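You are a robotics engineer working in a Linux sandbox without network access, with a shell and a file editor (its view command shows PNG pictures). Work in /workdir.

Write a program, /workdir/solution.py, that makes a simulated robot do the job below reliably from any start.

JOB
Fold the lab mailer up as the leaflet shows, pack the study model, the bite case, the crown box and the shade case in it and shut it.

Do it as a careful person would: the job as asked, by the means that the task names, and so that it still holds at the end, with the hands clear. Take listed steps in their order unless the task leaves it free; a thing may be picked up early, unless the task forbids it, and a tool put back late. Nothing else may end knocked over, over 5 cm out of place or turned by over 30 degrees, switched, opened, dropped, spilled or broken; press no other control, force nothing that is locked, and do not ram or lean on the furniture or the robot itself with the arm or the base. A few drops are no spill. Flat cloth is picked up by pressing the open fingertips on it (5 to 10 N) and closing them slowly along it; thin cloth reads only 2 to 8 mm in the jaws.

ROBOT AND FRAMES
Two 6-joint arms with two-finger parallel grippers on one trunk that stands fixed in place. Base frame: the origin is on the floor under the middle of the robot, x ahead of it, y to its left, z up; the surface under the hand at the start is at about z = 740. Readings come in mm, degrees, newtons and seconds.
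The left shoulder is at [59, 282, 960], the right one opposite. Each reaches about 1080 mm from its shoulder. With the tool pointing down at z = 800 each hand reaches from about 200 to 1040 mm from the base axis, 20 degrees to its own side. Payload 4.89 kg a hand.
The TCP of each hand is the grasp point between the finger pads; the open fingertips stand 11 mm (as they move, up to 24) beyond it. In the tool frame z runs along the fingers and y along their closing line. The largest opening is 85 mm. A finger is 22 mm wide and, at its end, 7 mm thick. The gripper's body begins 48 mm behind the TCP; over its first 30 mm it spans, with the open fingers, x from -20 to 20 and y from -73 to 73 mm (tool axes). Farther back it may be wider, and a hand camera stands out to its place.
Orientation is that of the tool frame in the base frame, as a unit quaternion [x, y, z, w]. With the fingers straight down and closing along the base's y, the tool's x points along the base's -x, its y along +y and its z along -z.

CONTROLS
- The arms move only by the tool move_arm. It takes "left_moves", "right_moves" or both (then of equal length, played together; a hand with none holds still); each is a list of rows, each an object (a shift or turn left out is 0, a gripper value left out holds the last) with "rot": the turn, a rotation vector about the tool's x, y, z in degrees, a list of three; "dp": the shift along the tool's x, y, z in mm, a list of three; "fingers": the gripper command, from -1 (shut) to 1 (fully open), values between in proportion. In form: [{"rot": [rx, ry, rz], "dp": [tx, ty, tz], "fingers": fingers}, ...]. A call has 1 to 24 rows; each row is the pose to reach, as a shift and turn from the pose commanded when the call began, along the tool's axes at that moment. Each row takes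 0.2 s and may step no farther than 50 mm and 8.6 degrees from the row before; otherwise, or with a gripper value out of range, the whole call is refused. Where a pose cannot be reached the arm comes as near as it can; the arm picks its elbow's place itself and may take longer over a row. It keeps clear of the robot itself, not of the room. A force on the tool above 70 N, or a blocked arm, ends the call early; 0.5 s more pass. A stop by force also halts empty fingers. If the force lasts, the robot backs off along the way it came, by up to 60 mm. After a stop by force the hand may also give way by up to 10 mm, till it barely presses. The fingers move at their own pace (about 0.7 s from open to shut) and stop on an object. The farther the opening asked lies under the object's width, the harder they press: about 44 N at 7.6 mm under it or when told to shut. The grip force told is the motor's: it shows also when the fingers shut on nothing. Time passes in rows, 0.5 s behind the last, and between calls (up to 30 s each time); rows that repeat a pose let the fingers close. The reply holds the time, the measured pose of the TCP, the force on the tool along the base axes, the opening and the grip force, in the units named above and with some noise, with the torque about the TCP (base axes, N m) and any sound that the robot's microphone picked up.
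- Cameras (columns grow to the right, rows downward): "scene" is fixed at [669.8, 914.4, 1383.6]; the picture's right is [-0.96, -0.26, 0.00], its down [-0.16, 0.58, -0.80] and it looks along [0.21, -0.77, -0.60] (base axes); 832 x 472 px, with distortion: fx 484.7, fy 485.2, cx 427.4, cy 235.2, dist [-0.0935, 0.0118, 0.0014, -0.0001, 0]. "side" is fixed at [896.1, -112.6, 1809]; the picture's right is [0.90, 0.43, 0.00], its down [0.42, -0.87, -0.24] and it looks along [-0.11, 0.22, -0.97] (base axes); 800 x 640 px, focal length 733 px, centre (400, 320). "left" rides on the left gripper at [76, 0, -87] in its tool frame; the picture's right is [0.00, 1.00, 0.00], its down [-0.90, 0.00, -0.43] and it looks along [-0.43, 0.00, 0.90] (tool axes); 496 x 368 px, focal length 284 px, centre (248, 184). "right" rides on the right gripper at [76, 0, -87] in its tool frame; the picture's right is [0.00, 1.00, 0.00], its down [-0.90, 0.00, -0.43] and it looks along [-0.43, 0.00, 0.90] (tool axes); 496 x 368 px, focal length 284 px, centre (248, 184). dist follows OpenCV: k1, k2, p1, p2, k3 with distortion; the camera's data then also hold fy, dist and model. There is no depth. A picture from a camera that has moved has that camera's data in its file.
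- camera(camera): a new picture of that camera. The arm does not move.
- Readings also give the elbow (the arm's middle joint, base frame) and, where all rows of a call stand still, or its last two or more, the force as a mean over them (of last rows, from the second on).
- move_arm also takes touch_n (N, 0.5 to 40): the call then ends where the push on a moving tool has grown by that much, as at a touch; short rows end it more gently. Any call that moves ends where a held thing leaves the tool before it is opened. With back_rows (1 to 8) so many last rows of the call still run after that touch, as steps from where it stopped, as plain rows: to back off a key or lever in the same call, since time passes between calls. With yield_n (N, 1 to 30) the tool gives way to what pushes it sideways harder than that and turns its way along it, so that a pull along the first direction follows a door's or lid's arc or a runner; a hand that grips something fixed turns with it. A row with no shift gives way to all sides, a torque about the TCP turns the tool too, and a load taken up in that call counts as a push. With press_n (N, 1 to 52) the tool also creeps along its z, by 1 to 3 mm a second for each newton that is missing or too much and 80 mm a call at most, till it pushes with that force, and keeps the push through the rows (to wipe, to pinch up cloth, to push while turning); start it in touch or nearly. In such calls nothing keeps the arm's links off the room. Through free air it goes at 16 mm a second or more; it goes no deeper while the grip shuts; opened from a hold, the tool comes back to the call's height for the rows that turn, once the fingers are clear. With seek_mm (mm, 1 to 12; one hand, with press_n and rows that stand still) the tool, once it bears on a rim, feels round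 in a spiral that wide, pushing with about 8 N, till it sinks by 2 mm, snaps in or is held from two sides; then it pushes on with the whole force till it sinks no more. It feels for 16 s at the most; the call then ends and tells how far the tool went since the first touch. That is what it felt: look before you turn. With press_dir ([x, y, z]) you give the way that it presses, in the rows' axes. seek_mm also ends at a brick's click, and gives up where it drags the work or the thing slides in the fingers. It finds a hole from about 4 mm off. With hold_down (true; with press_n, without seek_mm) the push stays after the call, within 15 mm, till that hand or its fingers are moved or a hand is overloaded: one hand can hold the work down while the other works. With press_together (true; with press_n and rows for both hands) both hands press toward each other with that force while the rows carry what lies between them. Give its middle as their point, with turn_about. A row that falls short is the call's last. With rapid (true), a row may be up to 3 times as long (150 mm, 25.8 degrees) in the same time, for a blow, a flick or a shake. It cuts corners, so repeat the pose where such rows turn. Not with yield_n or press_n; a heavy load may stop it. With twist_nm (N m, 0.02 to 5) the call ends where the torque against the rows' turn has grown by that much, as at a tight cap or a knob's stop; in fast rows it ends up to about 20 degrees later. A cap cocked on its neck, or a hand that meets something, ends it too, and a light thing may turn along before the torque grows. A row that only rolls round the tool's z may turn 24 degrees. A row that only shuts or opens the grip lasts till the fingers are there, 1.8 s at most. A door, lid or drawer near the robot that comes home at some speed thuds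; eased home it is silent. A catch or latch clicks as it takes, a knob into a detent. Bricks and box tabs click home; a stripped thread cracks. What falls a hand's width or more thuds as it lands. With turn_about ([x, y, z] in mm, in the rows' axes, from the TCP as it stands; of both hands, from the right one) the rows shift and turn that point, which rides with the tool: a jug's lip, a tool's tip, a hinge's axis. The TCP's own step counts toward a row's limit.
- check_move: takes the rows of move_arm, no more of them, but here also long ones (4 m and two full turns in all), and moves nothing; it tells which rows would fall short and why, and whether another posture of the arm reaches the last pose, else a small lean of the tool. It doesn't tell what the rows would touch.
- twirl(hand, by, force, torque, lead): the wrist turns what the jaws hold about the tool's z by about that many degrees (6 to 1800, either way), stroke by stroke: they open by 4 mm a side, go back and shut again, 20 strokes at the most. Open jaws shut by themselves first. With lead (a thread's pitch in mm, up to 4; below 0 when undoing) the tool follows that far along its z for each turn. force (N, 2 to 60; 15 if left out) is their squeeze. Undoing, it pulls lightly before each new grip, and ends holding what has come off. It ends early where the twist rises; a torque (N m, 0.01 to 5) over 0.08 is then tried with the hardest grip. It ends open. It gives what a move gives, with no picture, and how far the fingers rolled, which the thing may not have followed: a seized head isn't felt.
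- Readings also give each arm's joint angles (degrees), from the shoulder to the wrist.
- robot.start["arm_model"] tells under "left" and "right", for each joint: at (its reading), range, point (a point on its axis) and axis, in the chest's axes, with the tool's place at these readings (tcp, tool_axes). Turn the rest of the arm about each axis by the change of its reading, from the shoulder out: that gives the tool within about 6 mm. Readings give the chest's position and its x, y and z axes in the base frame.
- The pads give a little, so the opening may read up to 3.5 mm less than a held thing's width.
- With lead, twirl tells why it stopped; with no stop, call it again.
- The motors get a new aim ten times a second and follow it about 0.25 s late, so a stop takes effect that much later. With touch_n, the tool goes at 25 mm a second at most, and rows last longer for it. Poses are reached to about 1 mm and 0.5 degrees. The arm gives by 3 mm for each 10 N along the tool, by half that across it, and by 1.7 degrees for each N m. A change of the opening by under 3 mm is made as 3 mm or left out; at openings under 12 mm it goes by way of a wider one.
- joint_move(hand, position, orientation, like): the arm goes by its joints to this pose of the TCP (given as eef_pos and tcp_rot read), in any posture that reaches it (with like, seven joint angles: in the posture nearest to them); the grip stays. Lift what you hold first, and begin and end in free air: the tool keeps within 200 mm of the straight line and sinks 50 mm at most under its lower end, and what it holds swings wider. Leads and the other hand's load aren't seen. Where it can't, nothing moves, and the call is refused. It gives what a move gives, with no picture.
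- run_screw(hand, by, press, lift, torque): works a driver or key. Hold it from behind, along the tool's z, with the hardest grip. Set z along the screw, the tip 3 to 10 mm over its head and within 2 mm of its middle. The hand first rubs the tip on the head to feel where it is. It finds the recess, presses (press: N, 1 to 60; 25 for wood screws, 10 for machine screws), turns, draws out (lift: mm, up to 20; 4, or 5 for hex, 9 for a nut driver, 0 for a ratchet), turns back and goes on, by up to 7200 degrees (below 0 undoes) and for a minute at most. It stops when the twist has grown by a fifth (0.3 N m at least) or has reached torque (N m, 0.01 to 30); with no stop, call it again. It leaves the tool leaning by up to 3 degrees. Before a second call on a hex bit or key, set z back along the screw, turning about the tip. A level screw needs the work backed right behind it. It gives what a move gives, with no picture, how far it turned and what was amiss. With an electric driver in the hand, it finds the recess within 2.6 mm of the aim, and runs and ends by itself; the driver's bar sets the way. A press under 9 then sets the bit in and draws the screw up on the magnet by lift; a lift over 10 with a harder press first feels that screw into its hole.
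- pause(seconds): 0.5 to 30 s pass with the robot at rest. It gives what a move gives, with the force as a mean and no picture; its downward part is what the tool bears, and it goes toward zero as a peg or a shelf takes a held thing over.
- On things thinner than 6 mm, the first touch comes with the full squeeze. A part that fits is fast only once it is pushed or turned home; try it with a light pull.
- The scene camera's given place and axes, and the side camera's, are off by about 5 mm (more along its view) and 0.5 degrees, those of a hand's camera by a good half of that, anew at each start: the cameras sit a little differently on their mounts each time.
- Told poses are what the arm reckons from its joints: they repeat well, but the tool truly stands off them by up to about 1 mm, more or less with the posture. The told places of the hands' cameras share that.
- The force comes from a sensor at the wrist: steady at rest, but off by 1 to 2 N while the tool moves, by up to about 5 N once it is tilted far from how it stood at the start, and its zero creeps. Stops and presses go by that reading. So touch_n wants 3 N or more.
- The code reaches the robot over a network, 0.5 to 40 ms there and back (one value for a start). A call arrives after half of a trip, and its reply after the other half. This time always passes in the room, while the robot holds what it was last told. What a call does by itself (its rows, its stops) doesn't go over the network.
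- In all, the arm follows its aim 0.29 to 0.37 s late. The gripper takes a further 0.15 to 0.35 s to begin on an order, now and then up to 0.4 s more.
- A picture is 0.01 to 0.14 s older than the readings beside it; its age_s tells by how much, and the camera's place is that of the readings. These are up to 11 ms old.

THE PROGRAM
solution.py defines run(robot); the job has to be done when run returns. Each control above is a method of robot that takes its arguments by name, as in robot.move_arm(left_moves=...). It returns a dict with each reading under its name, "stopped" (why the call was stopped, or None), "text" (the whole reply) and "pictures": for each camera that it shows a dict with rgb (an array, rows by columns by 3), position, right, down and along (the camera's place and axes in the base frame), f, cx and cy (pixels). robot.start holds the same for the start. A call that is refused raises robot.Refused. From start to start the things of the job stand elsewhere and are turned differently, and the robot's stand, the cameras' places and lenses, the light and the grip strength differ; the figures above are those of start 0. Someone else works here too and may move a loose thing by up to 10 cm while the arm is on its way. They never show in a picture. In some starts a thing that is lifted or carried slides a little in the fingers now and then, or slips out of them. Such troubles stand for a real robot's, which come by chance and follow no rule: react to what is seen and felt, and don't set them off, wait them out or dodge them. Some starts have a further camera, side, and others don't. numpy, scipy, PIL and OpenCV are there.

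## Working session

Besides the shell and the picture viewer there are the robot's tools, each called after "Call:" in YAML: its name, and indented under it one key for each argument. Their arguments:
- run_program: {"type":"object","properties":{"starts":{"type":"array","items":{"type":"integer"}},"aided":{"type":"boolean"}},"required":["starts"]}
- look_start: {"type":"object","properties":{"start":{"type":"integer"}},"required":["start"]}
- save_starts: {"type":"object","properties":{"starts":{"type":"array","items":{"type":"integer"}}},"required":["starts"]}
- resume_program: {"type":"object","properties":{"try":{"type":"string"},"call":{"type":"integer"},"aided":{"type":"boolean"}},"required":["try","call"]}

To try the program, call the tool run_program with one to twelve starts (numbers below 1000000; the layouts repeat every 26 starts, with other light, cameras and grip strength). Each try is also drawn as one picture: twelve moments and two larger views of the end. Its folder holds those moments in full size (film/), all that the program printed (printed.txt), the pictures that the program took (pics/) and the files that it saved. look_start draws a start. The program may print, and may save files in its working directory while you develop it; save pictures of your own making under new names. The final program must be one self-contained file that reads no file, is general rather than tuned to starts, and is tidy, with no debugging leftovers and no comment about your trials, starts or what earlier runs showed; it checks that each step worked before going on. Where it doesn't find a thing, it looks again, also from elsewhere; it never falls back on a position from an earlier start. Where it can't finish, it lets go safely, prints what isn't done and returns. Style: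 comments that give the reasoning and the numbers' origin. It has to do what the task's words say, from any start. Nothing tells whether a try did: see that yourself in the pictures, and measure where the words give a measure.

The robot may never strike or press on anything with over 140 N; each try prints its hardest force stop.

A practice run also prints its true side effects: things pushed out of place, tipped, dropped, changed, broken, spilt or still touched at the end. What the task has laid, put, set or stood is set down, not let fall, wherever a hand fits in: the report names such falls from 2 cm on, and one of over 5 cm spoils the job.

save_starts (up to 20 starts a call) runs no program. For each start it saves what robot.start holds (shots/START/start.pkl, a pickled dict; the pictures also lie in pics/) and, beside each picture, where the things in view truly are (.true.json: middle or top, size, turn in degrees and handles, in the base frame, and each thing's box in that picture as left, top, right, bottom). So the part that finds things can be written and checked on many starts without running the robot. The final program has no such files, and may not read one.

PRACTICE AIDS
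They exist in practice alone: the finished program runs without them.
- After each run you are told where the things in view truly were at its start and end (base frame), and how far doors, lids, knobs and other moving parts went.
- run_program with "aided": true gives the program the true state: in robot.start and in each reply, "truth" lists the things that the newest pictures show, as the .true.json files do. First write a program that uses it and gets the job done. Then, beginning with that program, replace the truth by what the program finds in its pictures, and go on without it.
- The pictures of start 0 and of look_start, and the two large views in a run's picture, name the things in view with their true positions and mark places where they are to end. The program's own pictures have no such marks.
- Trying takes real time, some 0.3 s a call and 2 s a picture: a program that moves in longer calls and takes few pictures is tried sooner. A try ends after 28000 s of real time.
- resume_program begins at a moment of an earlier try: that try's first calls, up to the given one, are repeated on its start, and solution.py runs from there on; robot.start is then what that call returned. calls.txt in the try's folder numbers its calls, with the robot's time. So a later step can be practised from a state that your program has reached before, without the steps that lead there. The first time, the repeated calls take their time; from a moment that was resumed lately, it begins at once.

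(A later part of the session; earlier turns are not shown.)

```bash
cd /workdir && cat dev/mv.py dev/f1.py
```

```text
import numpy as np, cv2, pickle, re
from scipy.spatial.transform import Rotation as Rot
np.set_printoptions(precision=1, suppress=True, linewidth=200)
HANDS=('left','right')
def unit(v):
    v=np.asarray(v,float); return v/np.linalg.norm(v)
def pose(p,R):
    T=np.eye(4); T[:3,:3]=R; T[:3,3]=p; return T
def rv(ax,a): return cv2.Rodrigues(unit(ax)*np.radians(a))[0]
def rz(a): return rv([0,0,1],a)
def cos(a): return np.cos(np.radians(a))
def sin(a): return np.sin(np.radians(a))
def axes(z,x=None,y=None):
    z=unit(z)
    if x is not None:
        x=np.asarray(x,float); x=unit(x-z*(x@z)); y=np.cross(z,x)
    else:
        y=np.asarray(y,float); y=unit(y-z*(y@z)); x=np.cross(y,z)
    return np.stack([x,y,z],1)
def between(A,B,t):
    r=Rot.from_matrix(A[:3,:3].T@B[:3,:3]).as_rotvec()
    return pose(A[:3,3]*(1-t)+B[:3,3]*t,A[:3,:3]@Rot.from_rotvec(r*t).as_matrix())
def gap(A,B):
    return np.linalg.norm(A[:3,3]-B[:3,3]),np.degrees(Rot.from_matrix(A[:3,:3].T@B[:3,:3]).magnitude())
def shift(T,d):
    T=T.copy(); T[:3,3]+=d; return T
def reach(w): return np.sqrt(57.5**2-(w/2-5.8)**2)-33.2
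def tip(p,R,off=(0,0,24)): return pose(np.array(p,float)-R@np.array(off,float),R)
CAMR=axes([-0.43,0,0.90],y=[0,1,0])
def look_pose(eye,target,right):
    R=axes(np.array(target,float)-eye,y=right)@CAMR.T
    return pose(np.array(eye,float)-R@np.array([76,0,-87.]),R)
def span(a,b,step): return np.linspace(a,b,int(np.ceil(abs(b-a)/step))+1)
class Rig:
    def __init__(s,robot):
        s.r=robot; s.last=robot.start; s.cmd={h:s.meas(h) for h in HANDS}; s.w={h:s.width(h) for h in HANDS}; s.n=0; s.truth={}; s.take(robot.start); s.B=np.eye(4); s.pressing=set()
    def meas(s,h): return pose(s.last[h+'_eef_pos'],Rot.from_quat(s.last[h+'_tcp_rot']).as_matrix())
    def width(s,h): return s.last[h+'_grip_width']
    def F(s,h): return s.B[:3,:3].T@s.last[h+'_force']
    def at(s,h): return np.linalg.inv(s.B)@s.cmd[h]
    def take(s,rep):
        if 'left_eef_pos' in rep: s.last=rep
        t=rep.get('truth')
        if t:
            if isinstance(t,dict): t=t.get('things',t)
            for x in t: s.truth[x['name']]=x
        for l in rep.get('text','').split('\n'):
            if l and not re.match(r'(time|left|right|chest|stopped|truth|taken)',l): print('   TEXT',s.n,l[:200])
        return rep
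    def cam(s,c):
        s.n+=1; return s.take(s.r.camera(camera=c))['pictures'][c]
    def play(s,paths,**kw):
        n=len(next(iter(paths.values()))); i=0
        while i<n:
            a={}; k=min(24,n-i)
            for h,p in paths.items():
                inv=np.linalg.inv(s.cmd[h]); rows=a[h+'_moves']=[]
                for T,w in p[i:i+24]:
                    D=inv@T; row={'dp':D[:3,3].tolist(),'rot':Rot.from_matrix(D[:3,:3]).as_rotvec(degrees=True).tolist()}
                    if abs(w-s.w[h])>.01: row['fingers']=float(np.clip(w/42.5-1,-1,1))
                    rows.append(row); s.w[h]=w
                s.cmd[h]=T
            s.n+=1; rep=s.take(s.r.move_arm(**a,**kw)); why=rep['stopped'] or ''
            short='out of reach' in rep['text']
            if short: print('  SHORT',s.n,[l for l in rep['text'].split('\n') if 'out of reach' in l])
            if why or short or 'press_n' in kw:
                for h in paths: s.cmd[h]=s.meas(h)
                if why and 'as much as was asked' not in why:
                    print('  STOP',s.n,why)
                    if 'limit' in why or 'blocked' in why: raise SystemError('force stop')
                if short: raise SystemError('short')
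                if 'left the tool' in why:
                    k=max(1,int(re.search(r'row (\d+)',why)[1])-2)
                    for h in paths: s.w[h]=-1 if i+k<n else s.w[h]
                elif why: break
            i+=k
        return rep
    def go(s,ways,mm=40,deg=8,hold=0,**kw):
        """ways: {hand: waypoint or list}; waypoint = pose in box frame, (pose, opening) or opening"""
        ways={h:(t if isinstance(t,list) else [t]) for h,t in ways.items()}
        for h in s.pressing&set(ways):
            s.play({h:[(shift(s.cmd[h],[0,0,z]),s.w[h]) for z in(6,12,18,22,22,22)]}); s.cmd[h]=s.meas(h); s.pressing.remove(h)
        paths={h:[] for h in ways}; cur={h:(s.cmd[h],s.w[h]) for h in ways}
        for k in range(max(map(len,ways.values()))):
            nx={}
            for h,t in ways.items():
                t=t[min(k,len(t)-1)]
                nx[h]=(s.B@t[0],t[1]) if isinstance(t,tuple) else (cur[h][0],t) if np.isscalar(t) else (s.B@t,cur[h][1])
            n=max(1,*[int(np.ceil(max(np.array(gap(cur[h][0],nx[h][0]))/(mm,deg))-1e-6)) for h in ways])
            for h in ways: paths[h]+=[(between(cur[h][0],nx[h][0],(i+1)/n),nx[h][1]) for i in range(n)]
            cur=nx
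        for h in ways: paths[h]+=[paths[h][-1]]*hold
        return s.play(paths,**kw)
    def press(s,h,n=35,stay=True):
        if stay: s.pressing.add(h)
        return s.play({h:[(s.cmd[h],s.w[h])]*4},press_n=n,hold_down=stay,press_dir=(s.cmd[h][:3,:3].T@[0,0,-1]).tolist())
    def wait(s,t): s.n+=1; return s.take(s.r.pause(seconds=t))
    def say(s,tag,*hs):
        for h in hs:
            print(f"[{s.n}] {tag} {h} p",(np.linalg.inv(s.B)@s.meas(h))[:3,3],'err',s.B[:3,:3].T@(s.meas(h)[:3,3]-s.cmd[h][:3,3]),'%.1f'%gap(s.meas(h),s.cmd[h])[1],'F',s.F(h),'w',s.width(h),s.last[h+'_grasp_force'])
    def box(s):
        m=s.truth['lab mailer']; c=m['centre']
        return pose([c[0],c[1],740],rz(m['yaw']))
    def rep(s,tag,*view):
        if type(s.r).__name__=='Sim': return s.r.report(tag,view or None)
        m=s.truth['lab mailer']; ab=lambda n:''.join(w[0] for w in n.split()).upper() if ' ' in n else n
        print(f"[{s.n}] {tag} t={s.last['time']:.0f}",m['centre'],m['yaw'],m.get('tilt'),' '.join(f"{ab(n[11:])}={t['now']:.0f}" for n,t in sorted(s.truth.items()) if abs(t.get('now',0))>2.5),'| F',s.F('left'),s.F('right'),s.width('left'),s.width('right'))
X,Y,UP=np.eye(3)
EDGE=-17; ROLL=30; BMAX=146; FMAX=149; DWELL=15
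def side_hand(s): return HANDS[::-s]
def sideR(s,p,lean=0): return rv(X,lean)@axes([-s*cos(p),0,-sin(p)],x=-Y)
def frontR(p,yaw=25): return rz(yaw)@axes([0,cos(p),-sin(p)],y=-X)
FINGER=np.array([(i*x,j*y,-b) for b in np.arange(0,46.) for i in(1,-1) for j in(1,-1)
    for x,y in((11,4.4),(7.5,np.interp(b,[0,6.5,8.5],[4.4,10,12])),(17,13)) if x<17 or b>=38])
def ride(point,normal,to_edge,depth,R):
    Q=FINGER@R.T; Q=Q[Q@to_edge<=depth]
    return tip(point+normal*(1.4-(Q@normal).min()),R)
def above(T,z):
    return shift(T,UP*max(0,z-((FINGER+[0,0,24])@T[2,:3]).min()-T[2,3]))
def hold(g,h,x,y,R,n=35):
    T=tip([x,y,5.5-(FINGER@R.T)[:,2].min()],R)
    g.go({h:[(shift(T,(90-T[2,3]+24)*UP),0),shift(T,15*UP),T]}); g.press(h,n)
def back_wall(g):
    R=sideR(-1,37); RH=frontR(29,22)
    def on(a):
        u=np.array([0,cos(a),sin(a)]); n=np.array([0,sin(a),-cos(a)])
        Ra=sideR(-1,np.interp(a,[30,80],[37,55]),np.interp(a,[40,80,115,135],[0,-22,-10,0]))
        return ride([np.interp(a,[85,115],[-66,-48]),56.5,1.4]+u*np.interp(a,[20,85,115,132],[188,182,80,56]),n,-X,16.5,Ra)
    def seesaw(a): return tip([25,EDGE-85*cos(a),3-85*sin(a)],RH,(11,0,24))
    low=tip([-66,244,7],R)
    g.go({'left':(shift(low,[-45,0,70]),0),'right':(shift(seesaw(0),60*UP),0)})
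    g.go({'left':shift(low,-45*X),'right':shift(seesaw(0),4*UP)})
    g.go({'right':[seesaw(a) for a in span(0,12,2)]},hold=2); g.rep('seesaw',-160,15,600,(0,60,40))
    g.go({'left':low},mm=15)
    g.go({'right':[seesaw(a) for a in span(12,-6,3)]}); g.rep('rests',-160,15,600,(0,60,40))
    RH=RH@rz(ROLL); T=tip([-40,-1,5.5-(FINGER@RH.T)[:,2].min()],RH)
    g.go({'right':[shift(T,[0,-30,30]),shift(T,12*UP),T]},mm=20); g.press('right'); g.rep('held',-160,15,600,(0,60,40))
    g.go({'left':[on(a) for a in span(14,70,6)]}); g.rep('70',-160,15,600,(0,60,80))
    g.go({'left':[on(a) for a in span(70,BMAX,5)]},hold=2); g.rep('135',-170,10,600,(0,0,80))
    g.wait(DWELL)
    g.go({'left':[on(a) for a in span(BMAX,70,10)]+[shift(on(70),-60*X)]}); g.rep('back')
def front_wall(g):
    def on(a):
        u=np.array([0,-cos(a),sin(a)]); n=np.array([0,-sin(a),-cos(a)])
        return ride([-24,-56.5,1.4]+u*48,n,u,13,frontR(np.interp(a,[70,135],[28,45]),np.interp(a,[0,40],[28,25])))
    g.go({'right':[shift(g.at('right'),[0,-20,30]),shift(on(-5),[18,-26,70]),shift(on(-5),[18,-26,0])],'left':[shift(g.at('left'),[0,-200,20])]})
    hold(g,'left',14,12,sideR(-1,44,0))
    g.go({'right':on(-5)}); g.rep('under',-20,20)
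    g.go({'right':[on(a) for a in span(-5,FMAX,7)]},hold=2); g.rep('135',-20,20)
    g.wait(DWELL)
    g.go({'right':[on(a) for a in span(FMAX,70,12)]+[shift(on(70),[0,-30,40])]}); g.rep('front')
def ear(g,s,t):
    wall=85
    f,h=side_hand(s)
    up=np.array([0,t*cos(wall),sin(wall)]); out=np.array([0,t*sin(wall),-cos(wall)])
    def on(a):
        u=s*X*cos(a)-out*sin(a); n=s*X*sin(a)+out*cos(a)
        p=np.interp(a,[40,100,170],[47,56,72]); lean=np.interp(a,[0,90,170],[15,0,-24])
        r=np.interp(a,[60,90,130],[42,38,42])
        return above(ride([s*95,t*56.5,1.4]+u*r+up*13,n,u,53.5-r,sideR(s,p,-t*lean)),7)
    A=shift(on(0),t*26*Y)
    g.go({f:[shift(A,[s*45,0,45]),shift(A,[s*28,0,8]),A]})
    g.go({f:[on(a) for a in span(0,90,9)]}); g.rep('90')
    g.go({f:[on(a) for a in span(90,(168 if t>0 else 163),8)]},hold=3); g.rep('165')
    g.go({f:[on(a) for a in span(160,70,14)]+[shift(on(70),[s*40,0,50])]}); g.rep('ear')
def ears(g,s):
    f,h=side_hand(s)
    g.go({f:(tip([s*190,-60,130],sideR(s,55)),0),h:(tip([-s*60,-20,110],sideR(-s,88,10)),0)})
    hold(g,h,-s*35,5,sideR(-s,82,10))
    ear(g,s,1); ear(g,s,-1)
def jaw(s,p,u,z,w,y=0,lean=9,inner=False):
    return tip([s*u,y,z],sideR(s,p,lean),(0,(s if inner else -s)*w/2,reach(w))),w
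def notch(g,s):
    f,h=side_hand(s)
    def at(a,dz=0,extra=0):
        r=44; y=56.5+48.3*cos(a)-r*sin(a); z=1.4+48.3*sin(a)+r*cos(a); w=2*y-3+extra
        return tip([s*99,0,z+dz],rv(X,5)@axes([-s*sin(12),0,-cos(12)],x=s*X),(0,0,reach(w))),w
    g.go({f:[shift(g.at(f),UP*40),at(70,40,4),at(70,6,4)]})
    g.go({f:at(70,-2,4)},mm=4,hold=1); g.rep('on ears',0,15)
    g.go({f:[at(a,-np.interp(a,[70,90],[2,3]),np.interp(a,[70,90],[4,-2])) for a in span(70,90,2)]},hold=3); g.rep('raised',0,15)
    g.go({f:at(90,50)}); g.rep('left')
def roll(g,s,ease=lambda:0):
    f,h=side_hand(s)
    def lift(a):
        u=np.array([s*cos(a),0,sin(a)]); n=np.array([s*sin(a),0,-cos(a)]); r=np.interp(a,[25,90],[114,106])
        R=rz(-s*np.interp(a,[5,40],[12,0]))@sideR(s,np.interp(a,[20,90],[35,25]),np.interp(a,[30,90],[0,9]))
        return ride([s*98.3,np.interp(a,[15,70],[-44,0]),1.4]+u*r,n,u,127-r,R)
    g.go({f:[(shift(lift(-4),[s*35,0,90]),0),shift(lift(-4),s*35*X),lift(-4)]}); g.rep('under',-70,20)
    g.go({f:[lift(a) for a in span(-4,94,6)]}); g.rep('up',-90,25)
    z0=1.4+106; u0=100
    g.go({f:[jaw(s,25,u0,z0,w,inner=True) for w in span(4,52,8)]},hold=2); g.rep('opened',-90,25)
    def over(b):
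        p=np.interp(b,[0,60,115],[25,48,90]); r=45
        return jaw(s,p,98.3-r*sin(b)+3*cos(b),62.4+r*cos(b)+3*sin(b),52,inner=True)
    g.go({f:[over(b) for b in span(0,60,7)]}); g.rep('60',-90,25); ease()
    g.go({f:[jaw(s,p,100.5,48,52) for p in span(50,90,6)]}); g.rep('vertical',-90,35)
    g.go({f:[jaw(s,90,100.5,z,w) for z,w in zip(np.linspace(48,30,5),np.linspace(52,36,5))]},mm=6); g.rep('down',-90,35)
    J=lambda z,w,t=1:(tip([s*(100.5-max(w,11)/2),42*t,z],sideR(s,90,9+30*t),(0,0,reach(w))),w)
    g.go({f:[J(30-11*t,36-8*t,t) for t in span(0,1,.2)]}); g.rep('leaned',-90,35)
    g.go({f:[J(z,w) for z,w in zip(np.linspace(19,34,7),np.linspace(28,2,7))]},hold=3); g.rep('pinch',-90,35)
    g.go({f:J(17,6)},mm=6); g.rep('pinch2',-90,35)
    g.press(f,42,False); g.rep('pressed'); g.say('',f)
    g.go({f:J(25,6)},mm=6); g.go({f:(J(25,6)[0],60)},hold=1); g.go({f:(J(95,6)[0],60)}); g.rep('off',-90,35)
def rolls(g):
    notch(g,-1)
    for s in(-1,1):
        f,h=side_hand(s)
        if s>0:
            g.go({f:shift(g.at(f),UP*80)})
            g.go({f:(tip([s*190,-60,130],sideR(s,55)),0),h:(tip([-s*60,0,110],sideR(-s,88,14)),0)})
            hold(g,h,-s*27,20,sideR(-s,83,14))
        roll(g,s)
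```

```bash
cd /workdir && cat dev/f2.py dev/x1.py dev/x2.py dev/x3.py dev/x4.py
```

```text
HINGE=np.array([0,56.5,62.3]); LID=109.6
def overR(s,tilt=0,lean=0):
    """fingers down, closing along y, camera on side s; tilt>0: wrist toward the front, lean>0: wrist outward"""
    return rv(X,tilt)@axes([-s*sin(lean),0,-cos(lean)],x=s*X)
def spread(p,R,w): return tip(p,R,(0,0,reach(w))),w
def slide(g,s,d):
    f,h=side_hand(s)
    g.go({f:(shift(g.at(f),2*UP),0)},hold=2)
    g.go({h:shift(g.at(h),UP*90)})
    g.go({h:tip([-s*130,-40,190],sideR(-s,70,14))})
    T=g.at(f)
    g.go({f:[shift(T,[0,d[1],0]),shift(T,d)]},mm=15,hold=1)
    g.B=g.B@pose(d,np.eye(3)); T=g.at(f)
    g.go({f:(T,50)},hold=1); g.go({f:shift(T,[0,-30,90])}); g.rep('slid',-60,25)
def wing(g,s):
    f,h=side_hand(s)
    R=overR(s,0,76)
    def at(x,y,w): return spread([s*x,y+w/2,128],R,w)
    def on(a):
        r=np.interp(a,[60,120],[38,42])
        return at(87+r*cos(a)+1.4*sin(a),56.5-r*sin(a)+np.interp(a,[0,50,90,120],[13.4,6,2,-1]),54)
    g.go({f:[at(200,-30,54),at(200,85,54),at(125,85,54)]}); g.rep('behind',-90+s*50,30,600,(0,30,110))
    g.go({f:[on(a) for a in span(-5,60,8)]}); g.rep('60',-90+s*50,30,600,(0,30,110))
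    g.go({f:[on(a) for a in span(60,124,8)]}); g.rep('124',-90+s*50,30,600,(0,30,110))
    g.go({f:[at(62,y,w) for y,w in zip(np.linspace(22,53,6),np.linspace(54,6,6))]+[(at(62,53,6)[0],0)]},hold=3); g.rep('pinched',-90+s*50,30,600,(0,30,110))
    return [at(62,22,62),at(120,22,62),at(180,22,62)]
def lid_flaps(g):
    R=overR(-1,0,0)
    g.go({'left':[spread([-130,0,270],R,70),spread([20,56.5,270],R,70)],'right':spread([200,-40,170],overR(1,0,50),54)})
    g.go({'left':(spread([20,56.5,160],R,0)[0],70)}); g.go({'left':0},hold=2); g.rep('top held',-60,25,600,(0,30,110))
    out_r=wing(g,1)
    def on(t):
        p=HINGE+LID*UP+40*np.array([0,-sin(t),cos(t)])+1.4*np.array([0,cos(t),sin(t)])
        return spread(p+[20,-25,0],R,50)
    g.go({'left':50},hold=1); g.go({'left':spread([20,56.5,212],R,50)})
    g.go({'left':[on(t) for t in span(0,108,9)]},hold=2); g.rep('tuck',-20,15,600,(0,30,110))
    g.go({'left':[on(t) for t in span(108,48,20)]+[spread([20,-10,260],R,50),spread([-200,-30,240],overR(-1,0,40),54)]}); g.rep('tuck free')
    out_l=wing(g,-1)
    g.wait(2)
    g.go({'left':62,'right':62},hold=2); g.go({'left':out_l,'right':out_r}); g.rep('wings',-60,25,600,(0,30,110))
TK=118
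def shut(g,s=-1,skip=False):
    f,h=side_hand(s); V=(-150,15,500,(0,0,90))
    RH=axes([s*cos(19),0,-sin(19)],x=UP)
    def rest(x,z): return tip([-s*x,-14,z],RH,(-11,0,reach(48))),48
    if not skip: g.go({h:[spread([-s*175,10,150],sideR(-s,25),48),rest(150,110),rest(95.5,85),rest(95.5,67)],f:[spread([s*180,20,260],overR(s,0,30),0),spread([0,90,240],overR(s),0)]})
    if not skip: g.press(h,25); g.rep('held',*V)
    def lid(a,v): return HINGE+v*np.array([0,-sin(a),cos(a)])+1.4*np.array([0,cos(a),sin(a)])
    def tuck(a,t,d): return HINGE+LID*np.array([0,-sin(a),cos(a)])+d*np.array([0,-sin(a+t),cos(a+t)])+1.4*np.array([0,cos(a+t),sin(a+t)])
    def push(a): return ride(lid(a,92)-1.4*np.array([0,cos(a),sin(a)]),np.array([0,cos(a),sin(a)]),np.array([0,-sin(a),cos(a)]),19,overR(s))
    if not skip: g.go({f:[push(-10)]+[push(a) for a in span(-10,62,6)]},hold=2); g.rep('62',*V)
    if not skip: g.go({f:[push(a) for a in span(62,26,12)]+[spread([0,0,190],overR(s),64)]}); g.rep('free',*V)
    def both(a,t,d,b,extra=0):
        P1,P2=tuck(a,t,d),lid(a,LID-b); u=unit(P2-P1); w=np.linalg.norm(P2-P1)+extra
        return spread(P2-u*w/2,overR(s,np.degrees(np.arctan2(u[2],u[1]))),w)
    way=[both(np.interp(k,[0,1],[38,53]),np.interp(k,[0,1],[60,TK]),40,np.interp(k,[0,1],[16,36])) for k in span(0,1,.1)]
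    g.go({f:[(shift(way[0][0],25*UP),way[0][1]),way[0]]},mm=12); g.rep('both',*V)
    g.go({f:way},hold=2); g.rep('folded',*V)
    g.go({f:[both(a,TK,np.interp(a,[55,68],[40,28]),np.interp(a,[55,65],[36,40])) for a in span(53,68,2)]},hold=1); g.rep('entered',*V)
    def rear(a):
        R=overR(s,np.interp(a,[68,86],[18,6])); return spread(lid(a,np.interp(a,[68,86],[70,80]))-R[:,1]*R[1,1]/abs(R[1,1])*31,R,62)
    g.go({f:[both(68,TK,28,40,22)]},hold=1); g.rep('let go',*V)
    g.go({f:[rear(a) for a in span(70,87,3)]},hold=1); g.rep('86',*V)
    g.press(f,12,False); g.rep('pressed',*V); g.wait(10); g.rep('dwelt')
    g.go({f:shift(g.at(f),UP*40)},mm=6); g.rep('released',*V)
    g.go({h:shift(g.at(h),[-s*60,0,60]),f:shift(g.at(f),[s*100,0,100])}); g.wait(5); g.rep('end',*V)
def run(robot):
    g=Rig(robot); g.cam('side'); g.B=g.box()
    def again(t): g.cam('side'); g.rep(t); g.B=g.box()
    back_wall(g); again('BW'); front_wall(g); again('FW'); ears(g,1); again('E1'); ears(g,-1); again('ears done')
def run(robot):
    g=Rig(robot); g.cam('side'); g.B=g.box(); g.w={'left':0,'right':0}; g.pressing={'right'}
    rolls(g); g.cam('side'); g.rep('end')
def run(robot):
    g=Rig(robot); g.cam('side'); g.B=g.box(); g.w={'left':0,'right':6}; g.pressing={'left'}
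    def again(t): g.cam('side'); g.rep(t); g.B=g.box()
    slide(g,1,[85,75,0]); again('slid'); lid_flaps(g); again('flaps'); shut(g); g.cam('side'); g.cam('left'); g.rep('end')
def run(robot):
    g=Rig(robot); g.cam('side'); g.B=g.box(); g.w={'left':64,'right':48}; g.pressing={'right'}
    shut(g,skip=True); g.cam('side'); g.cam('left'); g.rep('end')
```

```bash
cd /workdir && cat dev/replica.py dev/kin.py dev/ortho.py dev/h.py dev/t1.py dev/t2.py dev/t3.py dev/flt.sh dev/mont.py
```

```text
"""Own rough model of the card and the two hands, with the robot's interface."""
import sys; sys.path.insert(0,'/workdir/dev')
from kin import *
import mujoco, json
from collections import defaultdict
TH=1.4
def rect(x0,x1,y0,y1): return [(x0,y0),(x1,y0),(x1,y1),(x0,y1)]
def panels():
    P={'base':(None,(0,0),None,rect(-98.3,98.3,-56.5,56.5),0),
       'front wall':('base',(0,-56.5),(-1,0),rect(-95,95,-117.4,-56.5),190),
       'back wall':('base',(0,56.5),(1,0),rect(-95,95,56.5,117.4),190),
       'lid':('back wall',(0,117.4),(1,0),rect(-87,87,117.4,227),174),
       'tuck flap':('lid',(0,227),(1,0),[(-82.5,227),(82.5,227),(82.5,262),(79,274),(71,281),(60,283),(-60,283),(-71,281),(-79,274),(-82.5,262)],165)}
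    ear=[(95,58.5),(144,58.5),(148.5,62.5),(148.5,99.5),(122.5,114),(95,116)]
    wing=[(87,120),(100,122),(110,128),(120,139),(130,152),(139.5,168),(139.5,204),(87,222)]
    for n,s in(('left',-1),('right',1)):
        m=lambda p,t=1:[(s*x,t*y) for x,y in p]
        P[n+' front ear']=('front wall',(95*s,0),(0,-s),m(ear,-1),57)
        P[n+' back ear']=('back wall',(95*s,0),(0,-s),m(ear),57)
        P[n+' lid wing']=('lid',(87*s,0),(0,-s),m(wing),102)
        P[n+' outer wall']=('base',(98.3*s,0),(0,-s),m(rect(98.3,159.3,-56.5,56.5)),113)
        P[n+' wall top']=(n+' outer wall',(159.3*s,0),(0,-s),m(rect(159.3,166.1,-52.5,52.5)),105)
        P[n+' inner wall']=(n+' wall top',(166.1*s,0),(0,-s),m([(166.1,-52.5),(225.3,-49.5),(225.3,49.5),(166.1,52.5)]),105)
    return P
PAN=panels()
def prism(yz,xr): return [(x,y,z) for y,z in yz for x in xr]
def bar(a,b,r,xr):
    return prism([(p[0]+r*np.cos(t),p[1]+r*np.sin(t)) for p in(a,b) for t in np.arange(8)*np.pi/4],xr)
def build(B,edge,items):
    meshes=[]
    def geom(name,v,o=(0,0,0),extra=''):
        v=(np.array(v,float)-o)/1000; k=len(meshes)
        meshes.append(f'<mesh name="m{k}" vertex="{" ".join("%.6f"%x for x in v.ravel())}"/>')
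        return f'<geom name="{name}" type="mesh" mesh="m{k}" {extra}/>'
    f=lambda v:' '.join('%.6f'%(x/1000) for x in v)
    def body(n):
        par,piv,ax,poly,L=PAN[n]; o=np.array([*piv,0.])
        s=geom(n,[(x,y,z) for x,y in poly for z in(-TH,TH)],o,'density="165" friction="0.45" priority="1"')
        s+=''.join(body(c) for c in PAN if PAN[c][0]==n)
        if par is None:
            q=Rot.from_matrix(B[:3,:3]).as_quat()
            return f'<body name="{n}" pos="{f(B[:3,3]+[0,0,TH])}" quat="{q[3]} {q[0]} {q[1]} {q[2]}"><joint type="free" armature="1e-5"/>{s}</body>'
        return f'<body name="{n}" pos="{f(o-[*PAN[par][1],0])}"><joint name="{n}" axis="{ax[0]} {ax[1]} 0" stiffness="1" damping="{L*3e-5}" armature="3e-5" range="-170 178"/>{s}</body>'
    hands='';eq='';act=''
    for i,h in enumerate(('left','right')):
        ct=f'contype="{2<<i}" conaffinity="{1+(4>>i)}" mass="0.02"'
        s=geom(h+' palm',prism([(18,-48),(-18,-48),(40,-80),(-40,-80),(38,-92),(-38,-92)],(-20,20)),extra=ct)
        s+=f'<geom name="{h} wrist" type="cylinder" size="0.038 0.09" pos="0 0 -0.18" {ct}/><geom name="{h} housing" type="box" size="0.011 0.019 0.02" pos="-0.045 0 -0.094" {ct}/>'
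        s+=f'<geom name="{h} camera" type="box" size="0.014 0.014 0.014" pos="0.081 0 -0.097" euler="0 -25 0" {ct}/><geom name="{h} stalk" type="capsule" size="0.005" fromto="0.035 0 -0.12 0.07 0 -0.103" {ct}/>'
        for sg in(1,-1):
            m=lambda v:[(x,sg*y,z) for x,y,z in v]; n=f'{h} {"+-"[sg<0]}'
            o1=np.array([0,sg*13.2,-77.5]); o2=np.array([0,sg*7.4,-20.3]); o3=np.array([0,sg*30.6,-83.5]); o4=np.array([0,sg*55.5,-63.8])
            J=lambda k:f'<joint name="{n}{k}" axis="{-sg} 0 0" armature="0.002" damping="0.1" {"range=%s0 90%s solreflimit=%s0.003 1%s solimplimit=%s0.99 0.999 0.001%s"%(("\x22",)*6) if k=="a" else ""}/>'
            s+=f'<body pos="{f(o1)}" gravcomp="1">{J("a")}'+geom(n+'link',m(bar((13.2,-77.5),(7.4,-20.3),6,(-17,17))),o1,ct)+f'<body pos="{f(o2-o1)}" gravcomp="1">{J("b")}'
            s+=geom(n+'pad',m(prism([(0,24),(4.4,24),(5,-13),(0,-13)],(-11,11))),o2,ct)+geom(n+'backing',m(prism([(4,23.5),(10,17.5),(12,15.5),(12.5,-17),(4,-17)],(-7.5,7.5))),o2,ct)
            s+=geom(n+'knuckle',m(bar((7.4,-20.3),(25,-26),6,(-10,10))),o2,ct)+'</body></body>'
            s+=f'<body pos="{f(o3)}" gravcomp="1">{J("c")}'+geom(n+'driver',m(bar((30.6,-83.5),(55.5,-63.8),6,(-8,8))),o3,ct)+f'<body pos="{f(o4-o3)}" gravcomp="1">{J("d")}'+geom(n+'coupler',m(bar((55.5,-63.8),(25,-26),6,(-11,11))),o4,ct)+'</body></body>'
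            for k,c in(('a',1),('b',-1),('c',1),('d',0)):
                if n+k!=h+' +a': eq+=f'<joint joint1="{n}{k}" joint2="{h} +a" polycoef="0 {c} 0 0 0" solref="0.003 1" solimp="0.99 0.999 0.001"/>'
        hands+=f'<body name="{h} aim" mocap="true"/><body name="{h}" gravcomp="1"><joint name="{h}" type="free"/><inertial pos="0 0 0" mass="1" diaginertia="0.01 0.01 0.01"/>{s}</body>'
        eq+=f'<weld body1="{h} aim" body2="{h}" solref="-2000 -130" solimp="0.5 0.5 0.001" torquescale="1.5"/>'
        act+=f'<position name="{h}" joint="{h} +a" kp="90" kv="1.5" forcerange="-5 5"/>'
    its=''
    for n,(c,sz,yaw) in items.items():
        its+=f'<body name="{n}" pos="{f(c)}" euler="0 0 {yaw}"><freejoint/><geom name="{n}" type="box" size="{f(np.array(sz)/2)}" mass="0.03"/></body>'
    b=body('base')
    return f'''<mujoco><option timestep="0.001" integrator="implicitfast" cone="elliptic" impratio="20" noslip_iterations="4"/><default><geom solref="0.003 1" solimp="0.95 0.99 0.001"/></default>
<worldbody><geom name="table" type="box" size="0.4 0.7 0.015" pos="{edge/1000+0.4} 0.25 0.725"/><geom name="TRAY ZONE" type="box" size="0.2 0.15 0.017" pos="{edge/1000+0.23} {-0.14 if not items else -5} 0.757"/>{b}{its}{hands}</worldbody><asset>{"".join(meshes)}</asset><equality>{eq}</equality><actuator>{act}</actuator></mujoco>'''
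def wq(w):  # link angle for an opening
    a0=np.arctan2(-5.8,57.2); return np.arcsin((w/2-5.8)/57.5)-a0
def segdist(a,b,c,d):
    t=np.linspace(0,1,9)[:,None]; P=a+(b-a)*t; u=d-c
    s=np.clip((P-c)@u/max(u@u,1e-9),0,1)[:,None]; return np.linalg.norm(P-c-s*u,axis=1).min()
def capsules(h,q):
    T,a,p=ARM[h].fk(q); z=T[:3,2]; o=T[:3,3]
    j6=o-242*z; j5=p[4]; j4=p[3]; el=p[2]; n=unit(j4-j5); e5=unit(j5-j6)
    return {'hand':(o-60*z,o-200*z,45),'cam':(T[:3,:3]@[81,0,-97]+o,T[:3,:3]@[40,0,-118]+o,20),'w3':(o-200*z,j6-20*z,45),'w2':(j6,j5+15*e5,45),'w1':(j5,j4+20*n,45),'fore':(j4,el,48),'upper':(el-130*n,p[1],85)}
class Refused(Exception): pass
class Sim:
    Refused=Refused
    def __init__(s,B,edge=590,items={},fat=0.96,start=S):
        s.m=m=mujoco.MjModel.from_xml_string(build(B,edge,items)); s.d=d=mujoco.MjData(m); s.items=items; s.edge=edge
        s.H=[n for n in PAN if n!='base']; s.j=np.array([m.joint(n).id for n in s.H]); s.qa=m.jnt_qposadr[s.j]
        s.My=np.array([PAN[n][4]*1.05e-3*(.8 if 'wing' in n else 1) for n in s.H]); s.mx=np.zeros(len(s.H)); s.rho=np.zeros(len(s.H)); s.latched=set()
        s.cmd={};s.w={};s.wc={};s.q={};s.log=defaultdict(float); s.frames=[]; s.warn={}; s.n=0
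        s.gh=np.array([{'left':0,'right':1}.get(m.body(m.body_rootid[b]).name,-1) for b in m.geom_bodyid]); s.gn=[m.geom(i).name for i in range(m.ngeom)]
        for h in('left','right'):
            s.q[h]=ARM[h].at.copy(); s.place(h,pose(start[h+'_eef_pos'],Rot.from_quat(start[h+'_tcp_rot']).as_matrix()),85)
        s.crease(); mujoco.mj_forward(m,d); s.start=s.reply(); s.start['arm_model']=S['arm_model']
    def place(s,h,T,w,q=None):
        s.cmd[h]=T; s.w[h]=s.wc[h]=w; s.aim(h,T); a=s.m.joint(h).qposadr[0]; i=int(h=='right')
        s.d.qpos[a:a+3]=s.d.mocap_pos[i]; s.d.qpos[a+3:a+7]=s.d.mocap_quat[i]
        for sg in'+-':
            for k,c in(('a',1),('b',-1),('c',1)): s.d.joint(f'{h} {sg}{k}').qpos=c*wq(w)
        s.d.ctrl[i]=wq(w); s.q[h]=ARM[h].ik(T,s.q[h] if q is None else q)[0]
    def preset(s,**ang):
        for n,(now,mx) in ang.items():
            for i,k in enumerate(s.H):
                if n.replace('_',' ') in k and (n!='lid' or k=='lid'): s.d.qpos[s.qa[i]]=s.m.qpos_spring[s.qa[i]]=np.radians(now); s.mx[i]=mx
        s.crease(); s.wait(0.5); s.start=dict(s.start,**s.reply())
    def aim(s,h,T):
        i=int(h=='right'); s.d.mocap_pos[i]=T[:3,3]/1000; mujoco.mju_mat2Quat(s.d.mocap_quat[i],T[:3,:3].ravel().copy())
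    def crease(s):
        th=s.d.qpos[s.qa]; s.rho*=np.exp(-np.maximum(0,np.degrees(np.abs(th))-s.mx)/4); s.mx=np.maximum(s.mx,np.degrees(np.abs(th)))
        D=np.radians(np.clip(4.7+0.44*s.mx,12,78)*(1-s.rho))
        s.rho+=(0.135-s.rho)*.01/3.5*(np.abs(th-s.m.qpos_spring[s.qa])>.8*D)
        s.m.qpos_spring[s.qa]=np.clip(s.m.qpos_spring[s.qa],th-D,th+D); s.m.jnt_stiffness[s.j]=s.My*np.interp(s.mx,[25,55],[1.5,1])/D
        for n in('left','right'):
            k=[s.H.index(n+x) for x in(' outer wall',' wall top',' inner wall')]
            if n not in s.latched and th[k].sum()>4.4:
                p=s.local(n+' inner wall',(225.3*(1 if n=='right' else -1),0,0))
                if abs(p[0])>89.5 and p[2]<4.5: s.latched.add(n); print('   (latched',n,p,')')
            if n in s.latched: s.m.qpos_spring[s.qa[k]]=np.pi/2; s.m.jnt_stiffness[s.j[k]]=8
    def frame(s,n): b=s.d.body(n); return pose(b.xpos*1000,b.xmat.reshape(3,3))
    def local(s,n,p): return (np.linalg.inv(s.frame('base'))@s.frame(n)@np.r_[np.array(p)-[*PAN[n][1],0],1])[:3]
    def forces(s):
        F=np.zeros((2,3)); f=np.zeros(6)
        for i in range(s.d.ncon):
            c=s.d.contact[i]; a,b=s.gh[c.geom1],s.gh[c.geom2]
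            if a<0 and b<0: continue
            mujoco.mj_contactForce(s.m,s.d,i,f); w=c.frame.reshape(3,3).T@f[:3]
            if a>=0: F[a]-=w
            if b>=0: F[b]+=w
            g=(c.geom1,c.geom2) if a>=0 else (c.geom2,c.geom1); k=s.gn[g[0]]+' > '+s.gn[g[1]]; s.log[k]=max(s.log[k],f[0])
        return {'left':F[0],'right':F[1]}
    def tick(s):
        for i,h in enumerate(s.cmd):
            s.w[h]+=np.clip(s.wc[h]-s.w[h],-1.2,1.2); s.d.ctrl[i]=wq(s.w[h]-(8 if s.w[h]<.1 else 0))
        mujoco.mj_step(s.m,s.d,10); s.crease()
    def wait(s,t):
        for _ in range(int(t*100)): s.tick()
    def note(s,k,v,lim):
        if v<lim: s.warn[k]=min(s.warn.get(k,1e9),v)
    def reach(s,h,T):
        q,g=ARM[h].ik(T,s.q[h],20); s.q[h]=q
        if g[0]>1 or g[1]>.5: s.note(h+' UNREACHABLE',-max(g),0)
        r=ARM[h].rng
        for i in range(6): s.note(f'{h} joint{i+1} margin',min(q[i]-r[i,0],r[i,1]-q[i]),12 if i==2 else 5)
        s.note(h+' wrist singular',min(abs(q[4]),180-abs(q[4])),12)
    def clear(s):
        C={h:capsules(h,s.q[h]) for h in s.q}
        for k,(a,b,r) in C['left'].items():
            for l,(c,d,t) in C['right'].items(): s.note(f'L {k}/R {l}',segdist(a,b,c,d)-r-t,12)
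        for h in C:
            for k,(a,b,r) in C[h].items():
                if k!='hand': s.note(f'{h} {k}/table',min(np.hypot(max(0,p[2]-740),max(0,s.edge-p[0])) for p in(a,b))-r,12)
            for k in('w3','w2','w1'): s.note(f'{h} {k}/pedestal',min(np.hypot(p[0],p[1]) for p in C[h][k][:2])-222,15)
            for k in('hand','cam'): s.note(f'{h} {k}/own forearm',segdist(*C[h][k][:2],*C[h]['fore'][:2])-C[h][k][2]-48,8)
    def move_arm(s,left_moves=None,right_moves=None,touch_n=None,press_n=None,press_dir=None,hold_down=False,**kw):
        mv={h:r for h,r in(('left',left_moves),('right',right_moves)) if r}; s.n+=1
        c0={h:s.cmd[h].copy() for h in mv}; n=len(next(iter(mv.values()))); assert n<=24; F0=s.forces(); stop=None
        off={h:np.zeros(3) for h in mv}; prev=dict(c0)
        for i in range(n+(30 if press_n else 0)):
            tg={}
            for h,rows in mv.items():
                r=rows[min(i,n-1)]; tg[h]=c0[h]@pose(r.get('dp',[0,0,0]),Rot.from_rotvec(r.get('rot',[0,0,0]),degrees=True).as_matrix())
                g=gap(tg[h],prev[h])
                if g[0]>50 or g[1]>8.6: raise Refused(str(g))
                if 'fingers' in r: s.wc[h]=(r['fingers']+1)*42.5
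                s.reach(h,tg[h])
            s.clear()
            k=20 if not touch_n else max(20,int(max(gap(tg[h],prev[h])[0] for h in mv)*4))
            dr={h:Rot.from_matrix(prev[h][:3,:3].T@tg[h][:3,:3]).as_rotvec() for h in mv}
            for j in range(k):
                t=(j+1)/k
                for h in mv:
                    s.cmd[h]=pose(prev[h][:3,3]*(1-t)+tg[h][:3,3]*t+off[h],prev[h][:3,:3]@cv2.Rodrigues(dr[h]*t)[0]); s.aim(h,s.cmd[h])
                s.tick()
                if j%4==3 or touch_n or press_n:
                    F=s.forces()
                    if press_n:
                        for h in mv:
                            u=c0[h][:3,:3]@unit(press_dir or [0,0,1]); off[h]+=u*np.clip(2*(press_n+F[h]@u),-16,16)*.01
                    if touch_n and any(np.linalg.norm(F[h]-F0[h])>touch_n for h in mv): stop='the force on the tool changed by as much as was asked'; break
                    if any(np.linalg.norm(F[h])>70 for h in F): stop='the force on the tool passed its limit'; break
            prev=tg
            if stop or (press_n and i>=n-1 and all(abs(press_n+F[h]@(c0[h][:3,:3]@unit(press_dir or [0,0,1])))<1 for h in mv)): break
        while any(abs(s.w[h]-s.wc[h])>.1 for h in s.w): s.tick()
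        s.wait(0.3); return s.reply(stop)
    def pause(s,seconds): s.wait(seconds); return s.reply()
    def camera(s,camera): s.n+=1; r=s.reply(); r['pictures']={camera:None}; return r
    def reply(s,stop=None):
        r={'stopped':stop,'text':'','time':s.d.time,'pictures':{},'chest position':S['chest position'],'chest axes':S['chest axes']}; F=s.forces()
        for h in s.cmd:
            T=s.frame(h); r[h+'_eef_pos']=T[:3,3].tolist(); r[h+'_tcp_rot']=Rot.from_matrix(T[:3,:3]).as_quat().tolist(); r[h+'_force']=F[h].tolist(); r[h+'_moment']=[0,0,0]
            r[h+'_grip_width']=round(2*(57.5*np.sin(s.d.joint(h+' +a').qpos[0]+np.arctan2(-5.8,57.2))+5.8),1); r[h+'_grasp_force']=round(abs(s.d.actuator_force[int(h=='right')])/.114,1)
            r[h+'_joint angles']=np.insert(s.q[h],2,0).tolist()
        T=s.frame('base')
        r['truth']=[{'name':'lab mailer','centre':T[:3,3].round(1).tolist(),'yaw':round(np.degrees(np.arctan2(T[1,0],T[0,0])),1),'tilt':round(np.degrees(np.arccos(min(1,T[2,2]))),1)}]+[{'name':'lab mailer '+n,'now':round(float(np.degrees(s.d.qpos[a])),1)} for n,a in zip(s.H,s.qa)]
        for n,(c,sz,y) in s.items.items():
            T=s.frame(n); r['truth'].append({'name':n,'centre':T[:3,3].tolist(),'size':sz,'yaw':np.degrees(np.arctan2(T[1,0],T[0,0]))})
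        return r
    def report(s,tag,view=None):
        T=s.frame('base'); ab=lambda n:''.join(w[0] for w in n.split()).upper() if ' ' in n else n
        print(f'== {tag} t={s.d.time:.0f}',T[:3,3],'yaw %.1f'%np.degrees(np.arctan2(T[1,0],T[0,0])),' '.join(f'{ab(n)}={np.degrees(s.d.qpos[a]):.0f}/{x:.0f}' for n,a,x in zip(s.H,s.qa,s.mx) if x>3))
        L=defaultdict(float)
        for k,v in s.log.items(): k=k.replace('+','').replace('-','').replace('left','L').replace('right','R'); L[k]=max(L[k],v)
        if L: print('     touch:',', '.join(f'{k} {v:.0f}' for k,v in L.items() if v>.15))
        if s.warn: print('     WARN:',', '.join(f'{k} {v:.0f}' for k,v in s.warn.items()))
        s.log.clear(); s.warn={}
        if view is not None: s.shot(tag,*view)
    def shot(s,tag,az=-60,el=25,dist=520,at=(0,20,60),W=400,H=320):
        Bx=s.frame('base'); yaw=np.degrees(np.arctan2(Bx[1,0],Bx[0,0])); c=Bx[:3,3]+rz(yaw)@at
        u=rz(yaw+az)@[np.cos(np.radians(el)),0,np.sin(np.radians(el))]; eye=c+dist*u
        R=axes(-u,y=[0,0,-1]); X,Y=np.meshgrid(np.arange(W)-W/2,np.arange(H)-H/2)
        V=np.stack([X,Y,0*X+1.25*W],-1).reshape(-1,3); V=(V/np.linalg.norm(V,axis=1)[:,None])@R.T
        gid=np.zeros(W*H,np.int32); D=np.zeros(W*H); N=np.zeros(W*H*3)
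        N=N.reshape(-1,3); e=eye/1000
        for i in range(W*H): mujoco.mj_ray(s.m,s.d,e,V[i],None,1,-1,gid[i:i+1],N[i])
        col=np.array([(230,150,90) if g==0 else (90,120,240) if g==1 else (150,140,120) if n=='table' else (130,230,130) if 'ear' in n else (120,230,250) if 'wing' in n or 'tuck' in n else (240,170,240) if 'inner' in n or n in s.items else (245,245,245) for g,n in zip(s.gh,s.gn)]+[(60,60,60)])
        im=(col[gid]*(0.55+0.45*np.abs(N.reshape(-1,3)@unit([-.5,.3,.8])))[:,None]).reshape(H,W,3).astype('u1'); G=gid.reshape(H,W)
        im[(G!=np.roll(G,1,0))|(G!=np.roll(G,1,1))]//=2
        cv2.putText(im,tag,(4,14),0,.5,(255,255,255),1); s.frames.append(im)
    def film(s,cols=4,out='/workdir/v/sim.png'):
        f=list(s.frames)
        while len(f)%cols: f.append(f[0]*0)
        if f: cv2.imwrite(out,np.vstack([np.hstack(f[i:i+cols]) for i in range(0,len(f),cols)]))
if __name__=='__main__':
    import time
    s=Sim(pose([664,16,740],rz(-90)),575); g=Rig(s); t=time.time()
    R=axes([0,0,-1],x=[-1,0,0])
    g.go(left=tip([664,100,760],R),right=tip([664,-50,760],R),fing={'left':-1}); g.play({'left':[g.cmd['left']]*3},press_n=20); g.say('','left','right')
    print(s.d.time,time.time()-t); s.report('t',(-60,25)); s.shot('b',0,10); s.film(2); print(time.time()-t)
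import sys; sys.path.insert(0,'/workdir/dev')
from lib import *
S=pickle.load(open('/workdir/shots/0/start.pkl','rb'))
class Arm:
    def __init__(s,h,st=S):
        m=st['arm_model'][h]; k=[0,1,3,4,5,6]
        s.at=np.array(m['at'])[k]; s.ax=np.array([unit(m['axis'][i]) for i in k]); s.pt=np.array(m['point'])[k]+np.array(st['chest position'])
        s.rng=np.array(m['range'])[k]; s.T0=pose(np.array(m['tcp'])+st['chest position'],Rot.from_matrix(np.array(m['tool_axes']).T).as_matrix())
    def fk(s,q):
        R=np.eye(3); t=np.zeros(3); axs=[];pts=[]
        Rs=Rot.from_rotvec(s.ax*np.radians(q-s.at)[:,None]).as_matrix()
        for i in range(6):
            axs.append(R@s.ax[i]); pts.append(R@s.pt[i]+t)
            t=t+R@(s.pt[i]-Rs[i]@s.pt[i]); R=R@Rs[i]
        return pose(t,R)@s.T0,np.array(axs),np.array(pts)
    def ik(s,T,q=None,it=60):
        q=np.array(s.at if q is None else q,float)
        for i in range(it):
            C,a,p=s.fk(q)
            e=np.r_[(T[:3,3]-C[:3,3])/300,Rot.from_matrix(T[:3,:3]@C[:3,:3].T).as_rotvec()]
            if np.abs(e).max()<3e-4: break
            J=np.vstack([np.cross(a,C[:3,3]-p).T/300,a.T])
            d=np.linalg.solve(J.T@J+1e-3*np.eye(6),J.T@e); d*=min(1,0.3/np.abs(d).max())
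            q=np.clip(q+np.degrees(d),s.rng[:,0],s.rng[:,1])
        return q,gap(s.fk(q)[0],T)
ARM={h:Arm(h) for h in('left','right')}
if __name__=='__main__':
    print(ARM['left'].fk(np.array([3.8, 38.5, 72.6, 152.4, 88.8, 1.2]))[0], Rot.from_quat([0.026, 0.935, -0.026, 0.352]).as_matrix())
    for y in (0,100,200,300,400):
        for x in (600,700,800,900):
            o=[]
            for tilt in(0,20,40,60):
                z=rv([1,0,0],tilt)@[0,0,-1]
                q,g=ARM['right'].ik(pose([x,y,760],axes(z,x=[-1,0,0])))
                o.append('%3.0f'%q[2] if g[0]<1 else '  -')
            print(x,y,o)
import sys; sys.path.insert(0,'/workdir/dev')
from lib import *
import json
def project(c,P):
    d=np.asarray(P,float)-c['position']; z=d@c['along']; x=d@c['right']/z; y=d@c['down']/z
    if 'dist' in c:
        k1,k2,p1,p2,k3=c['dist']; r=np.minimum(x*x+y*y,3); k=1+k1*r+k2*r*r+k3*r**3
        x,y=x*k+2*p1*x*y+p2*(r+2*x*x),y*k+p1*(r+2*y*y)+2*p2*x*y
    return np.stack([c['f']*x+c['cx'],c.get('fy',c['f'])*y+c['cy']],-1)
def load(png):
    c={k:(np.array(v) if isinstance(v,list) else v) for k,v in json.load(open(png[:-4]+'.json')).items()}
    c['rgb']=cv2.imread(png)[:,:,::-1].copy(); return c
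def ortho(c,B,xr,yr,z,res):
    X,Y=np.meshgrid(np.arange(xr[0],xr[1],res),np.arange(yr[1],yr[0],-res))
    P=np.stack([X,Y,0*X+z],-1)@B[:3,:3].T+B[:3,3]
    uv=project(c,P).astype('f4')-0.5
    return cv2.remap(c['rgb'],uv[...,0],uv[...,1],cv2.INTER_CUBIC)
if __name__=='__main__':
    ims=[]
    for i in range(26):
        s=pickle.load(open(f'shots/{i}/start.pkl','rb'))
        B=pose([0,0,740],rz(-90))
        im=ortho(s['pictures']['side'],B,(-700,500),(450,1350),0,3).copy()
        for x in range(500,1400,100): cv2.line(im,(0,int((1350-x)/3)),(8,int((1350-x)/3)),(255,0,0),1)
        cv2.line(im,(0,250),(400,250),(255,0,0),1);cv2.line(im,(233,0),(233,300),(255,0,0),1)
        cv2.putText(im,str(i),(10,20),0,0.7,(255,0,0),2)
        ims.append(im[:,:,::-1])
    ims+=[ims[0]*0]*4
    cv2.imwrite('v/a.png',np.vstack([np.hstack(ims[k:k+5]) for k in range(0,30,5)]))
import sys,traceback; sys.path.insert(0,'/workdir/dev')
import replica
def load(*fs):
    G={}
    for f in ('mv',)+fs: exec(compile(open(f'/workdir/dev/{f}.py').read(),f+'.py','exec'),G)
    return G
def trial(sim,fn,cols=4):
    try: fn()
    except Exception:
        print(traceback.format_exc(limit=-4)[-600:]); sim.report('FAIL',(-70,20)); sim.shot('FAIL2',20,25)
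    sim.film(cols)
from h import *
G=load('f1'); globals().update(G)
B=pose([587,260,740],rz(-90))
sim=replica.Sim(B,570)
g=Rig(sim); g.B=B
def f():
    back_wall(g); front_wall(g); ears(g,1); ears(g,-1)
trial(sim,f)
from h import *
G=load('f1'); globals().update(G)
B=pose([587,260,740],rz(-90))
sim=replica.Sim(B,570)
sim.preset(back_wall=(83,141),front_wall=(84,140),ear=(86,162))
g=Rig(sim); g.B=B
def f():
    g.go({'left':(tip([-190,-60,130],sideR(-1,55)),0),'right':(tip([60,-20,150],sideR(1,88,10)),0)})
    hold(g,'right',35,5,sideR(1,82,10)); rolls(g)
trial(sim,f)
from h import *
G=load('f1','f2'); globals().update(G)
B=pose([665,175,740],rz(-90))
sim=replica.Sim(B,570,items={'blk':([665,175,756],[100,80,26],90)})
sim.m.geom_pos[sim.m.geom('TRAY ZONE').id][1]=-5
sim.latched={'left','right'}
sim.preset(back_wall=(88,141),front_wall=(87,140),ear=(90,162),outer_wall=(90,91),wall_top=(90,95),inner_wall=(90,110))
g=Rig(sim); g.B=B
def f():
    lid_flaps(g); shut(g)
trial(sim,f,5)
#!/bin/bash
cut -c1-330 | sed -E 's/[LR][FB]E=[-0-9/]+ //g; s/[LR](OW|WT|IW)=[-0-9/]+ ?//g'cat: dev/mont.py: No such file or directory
```

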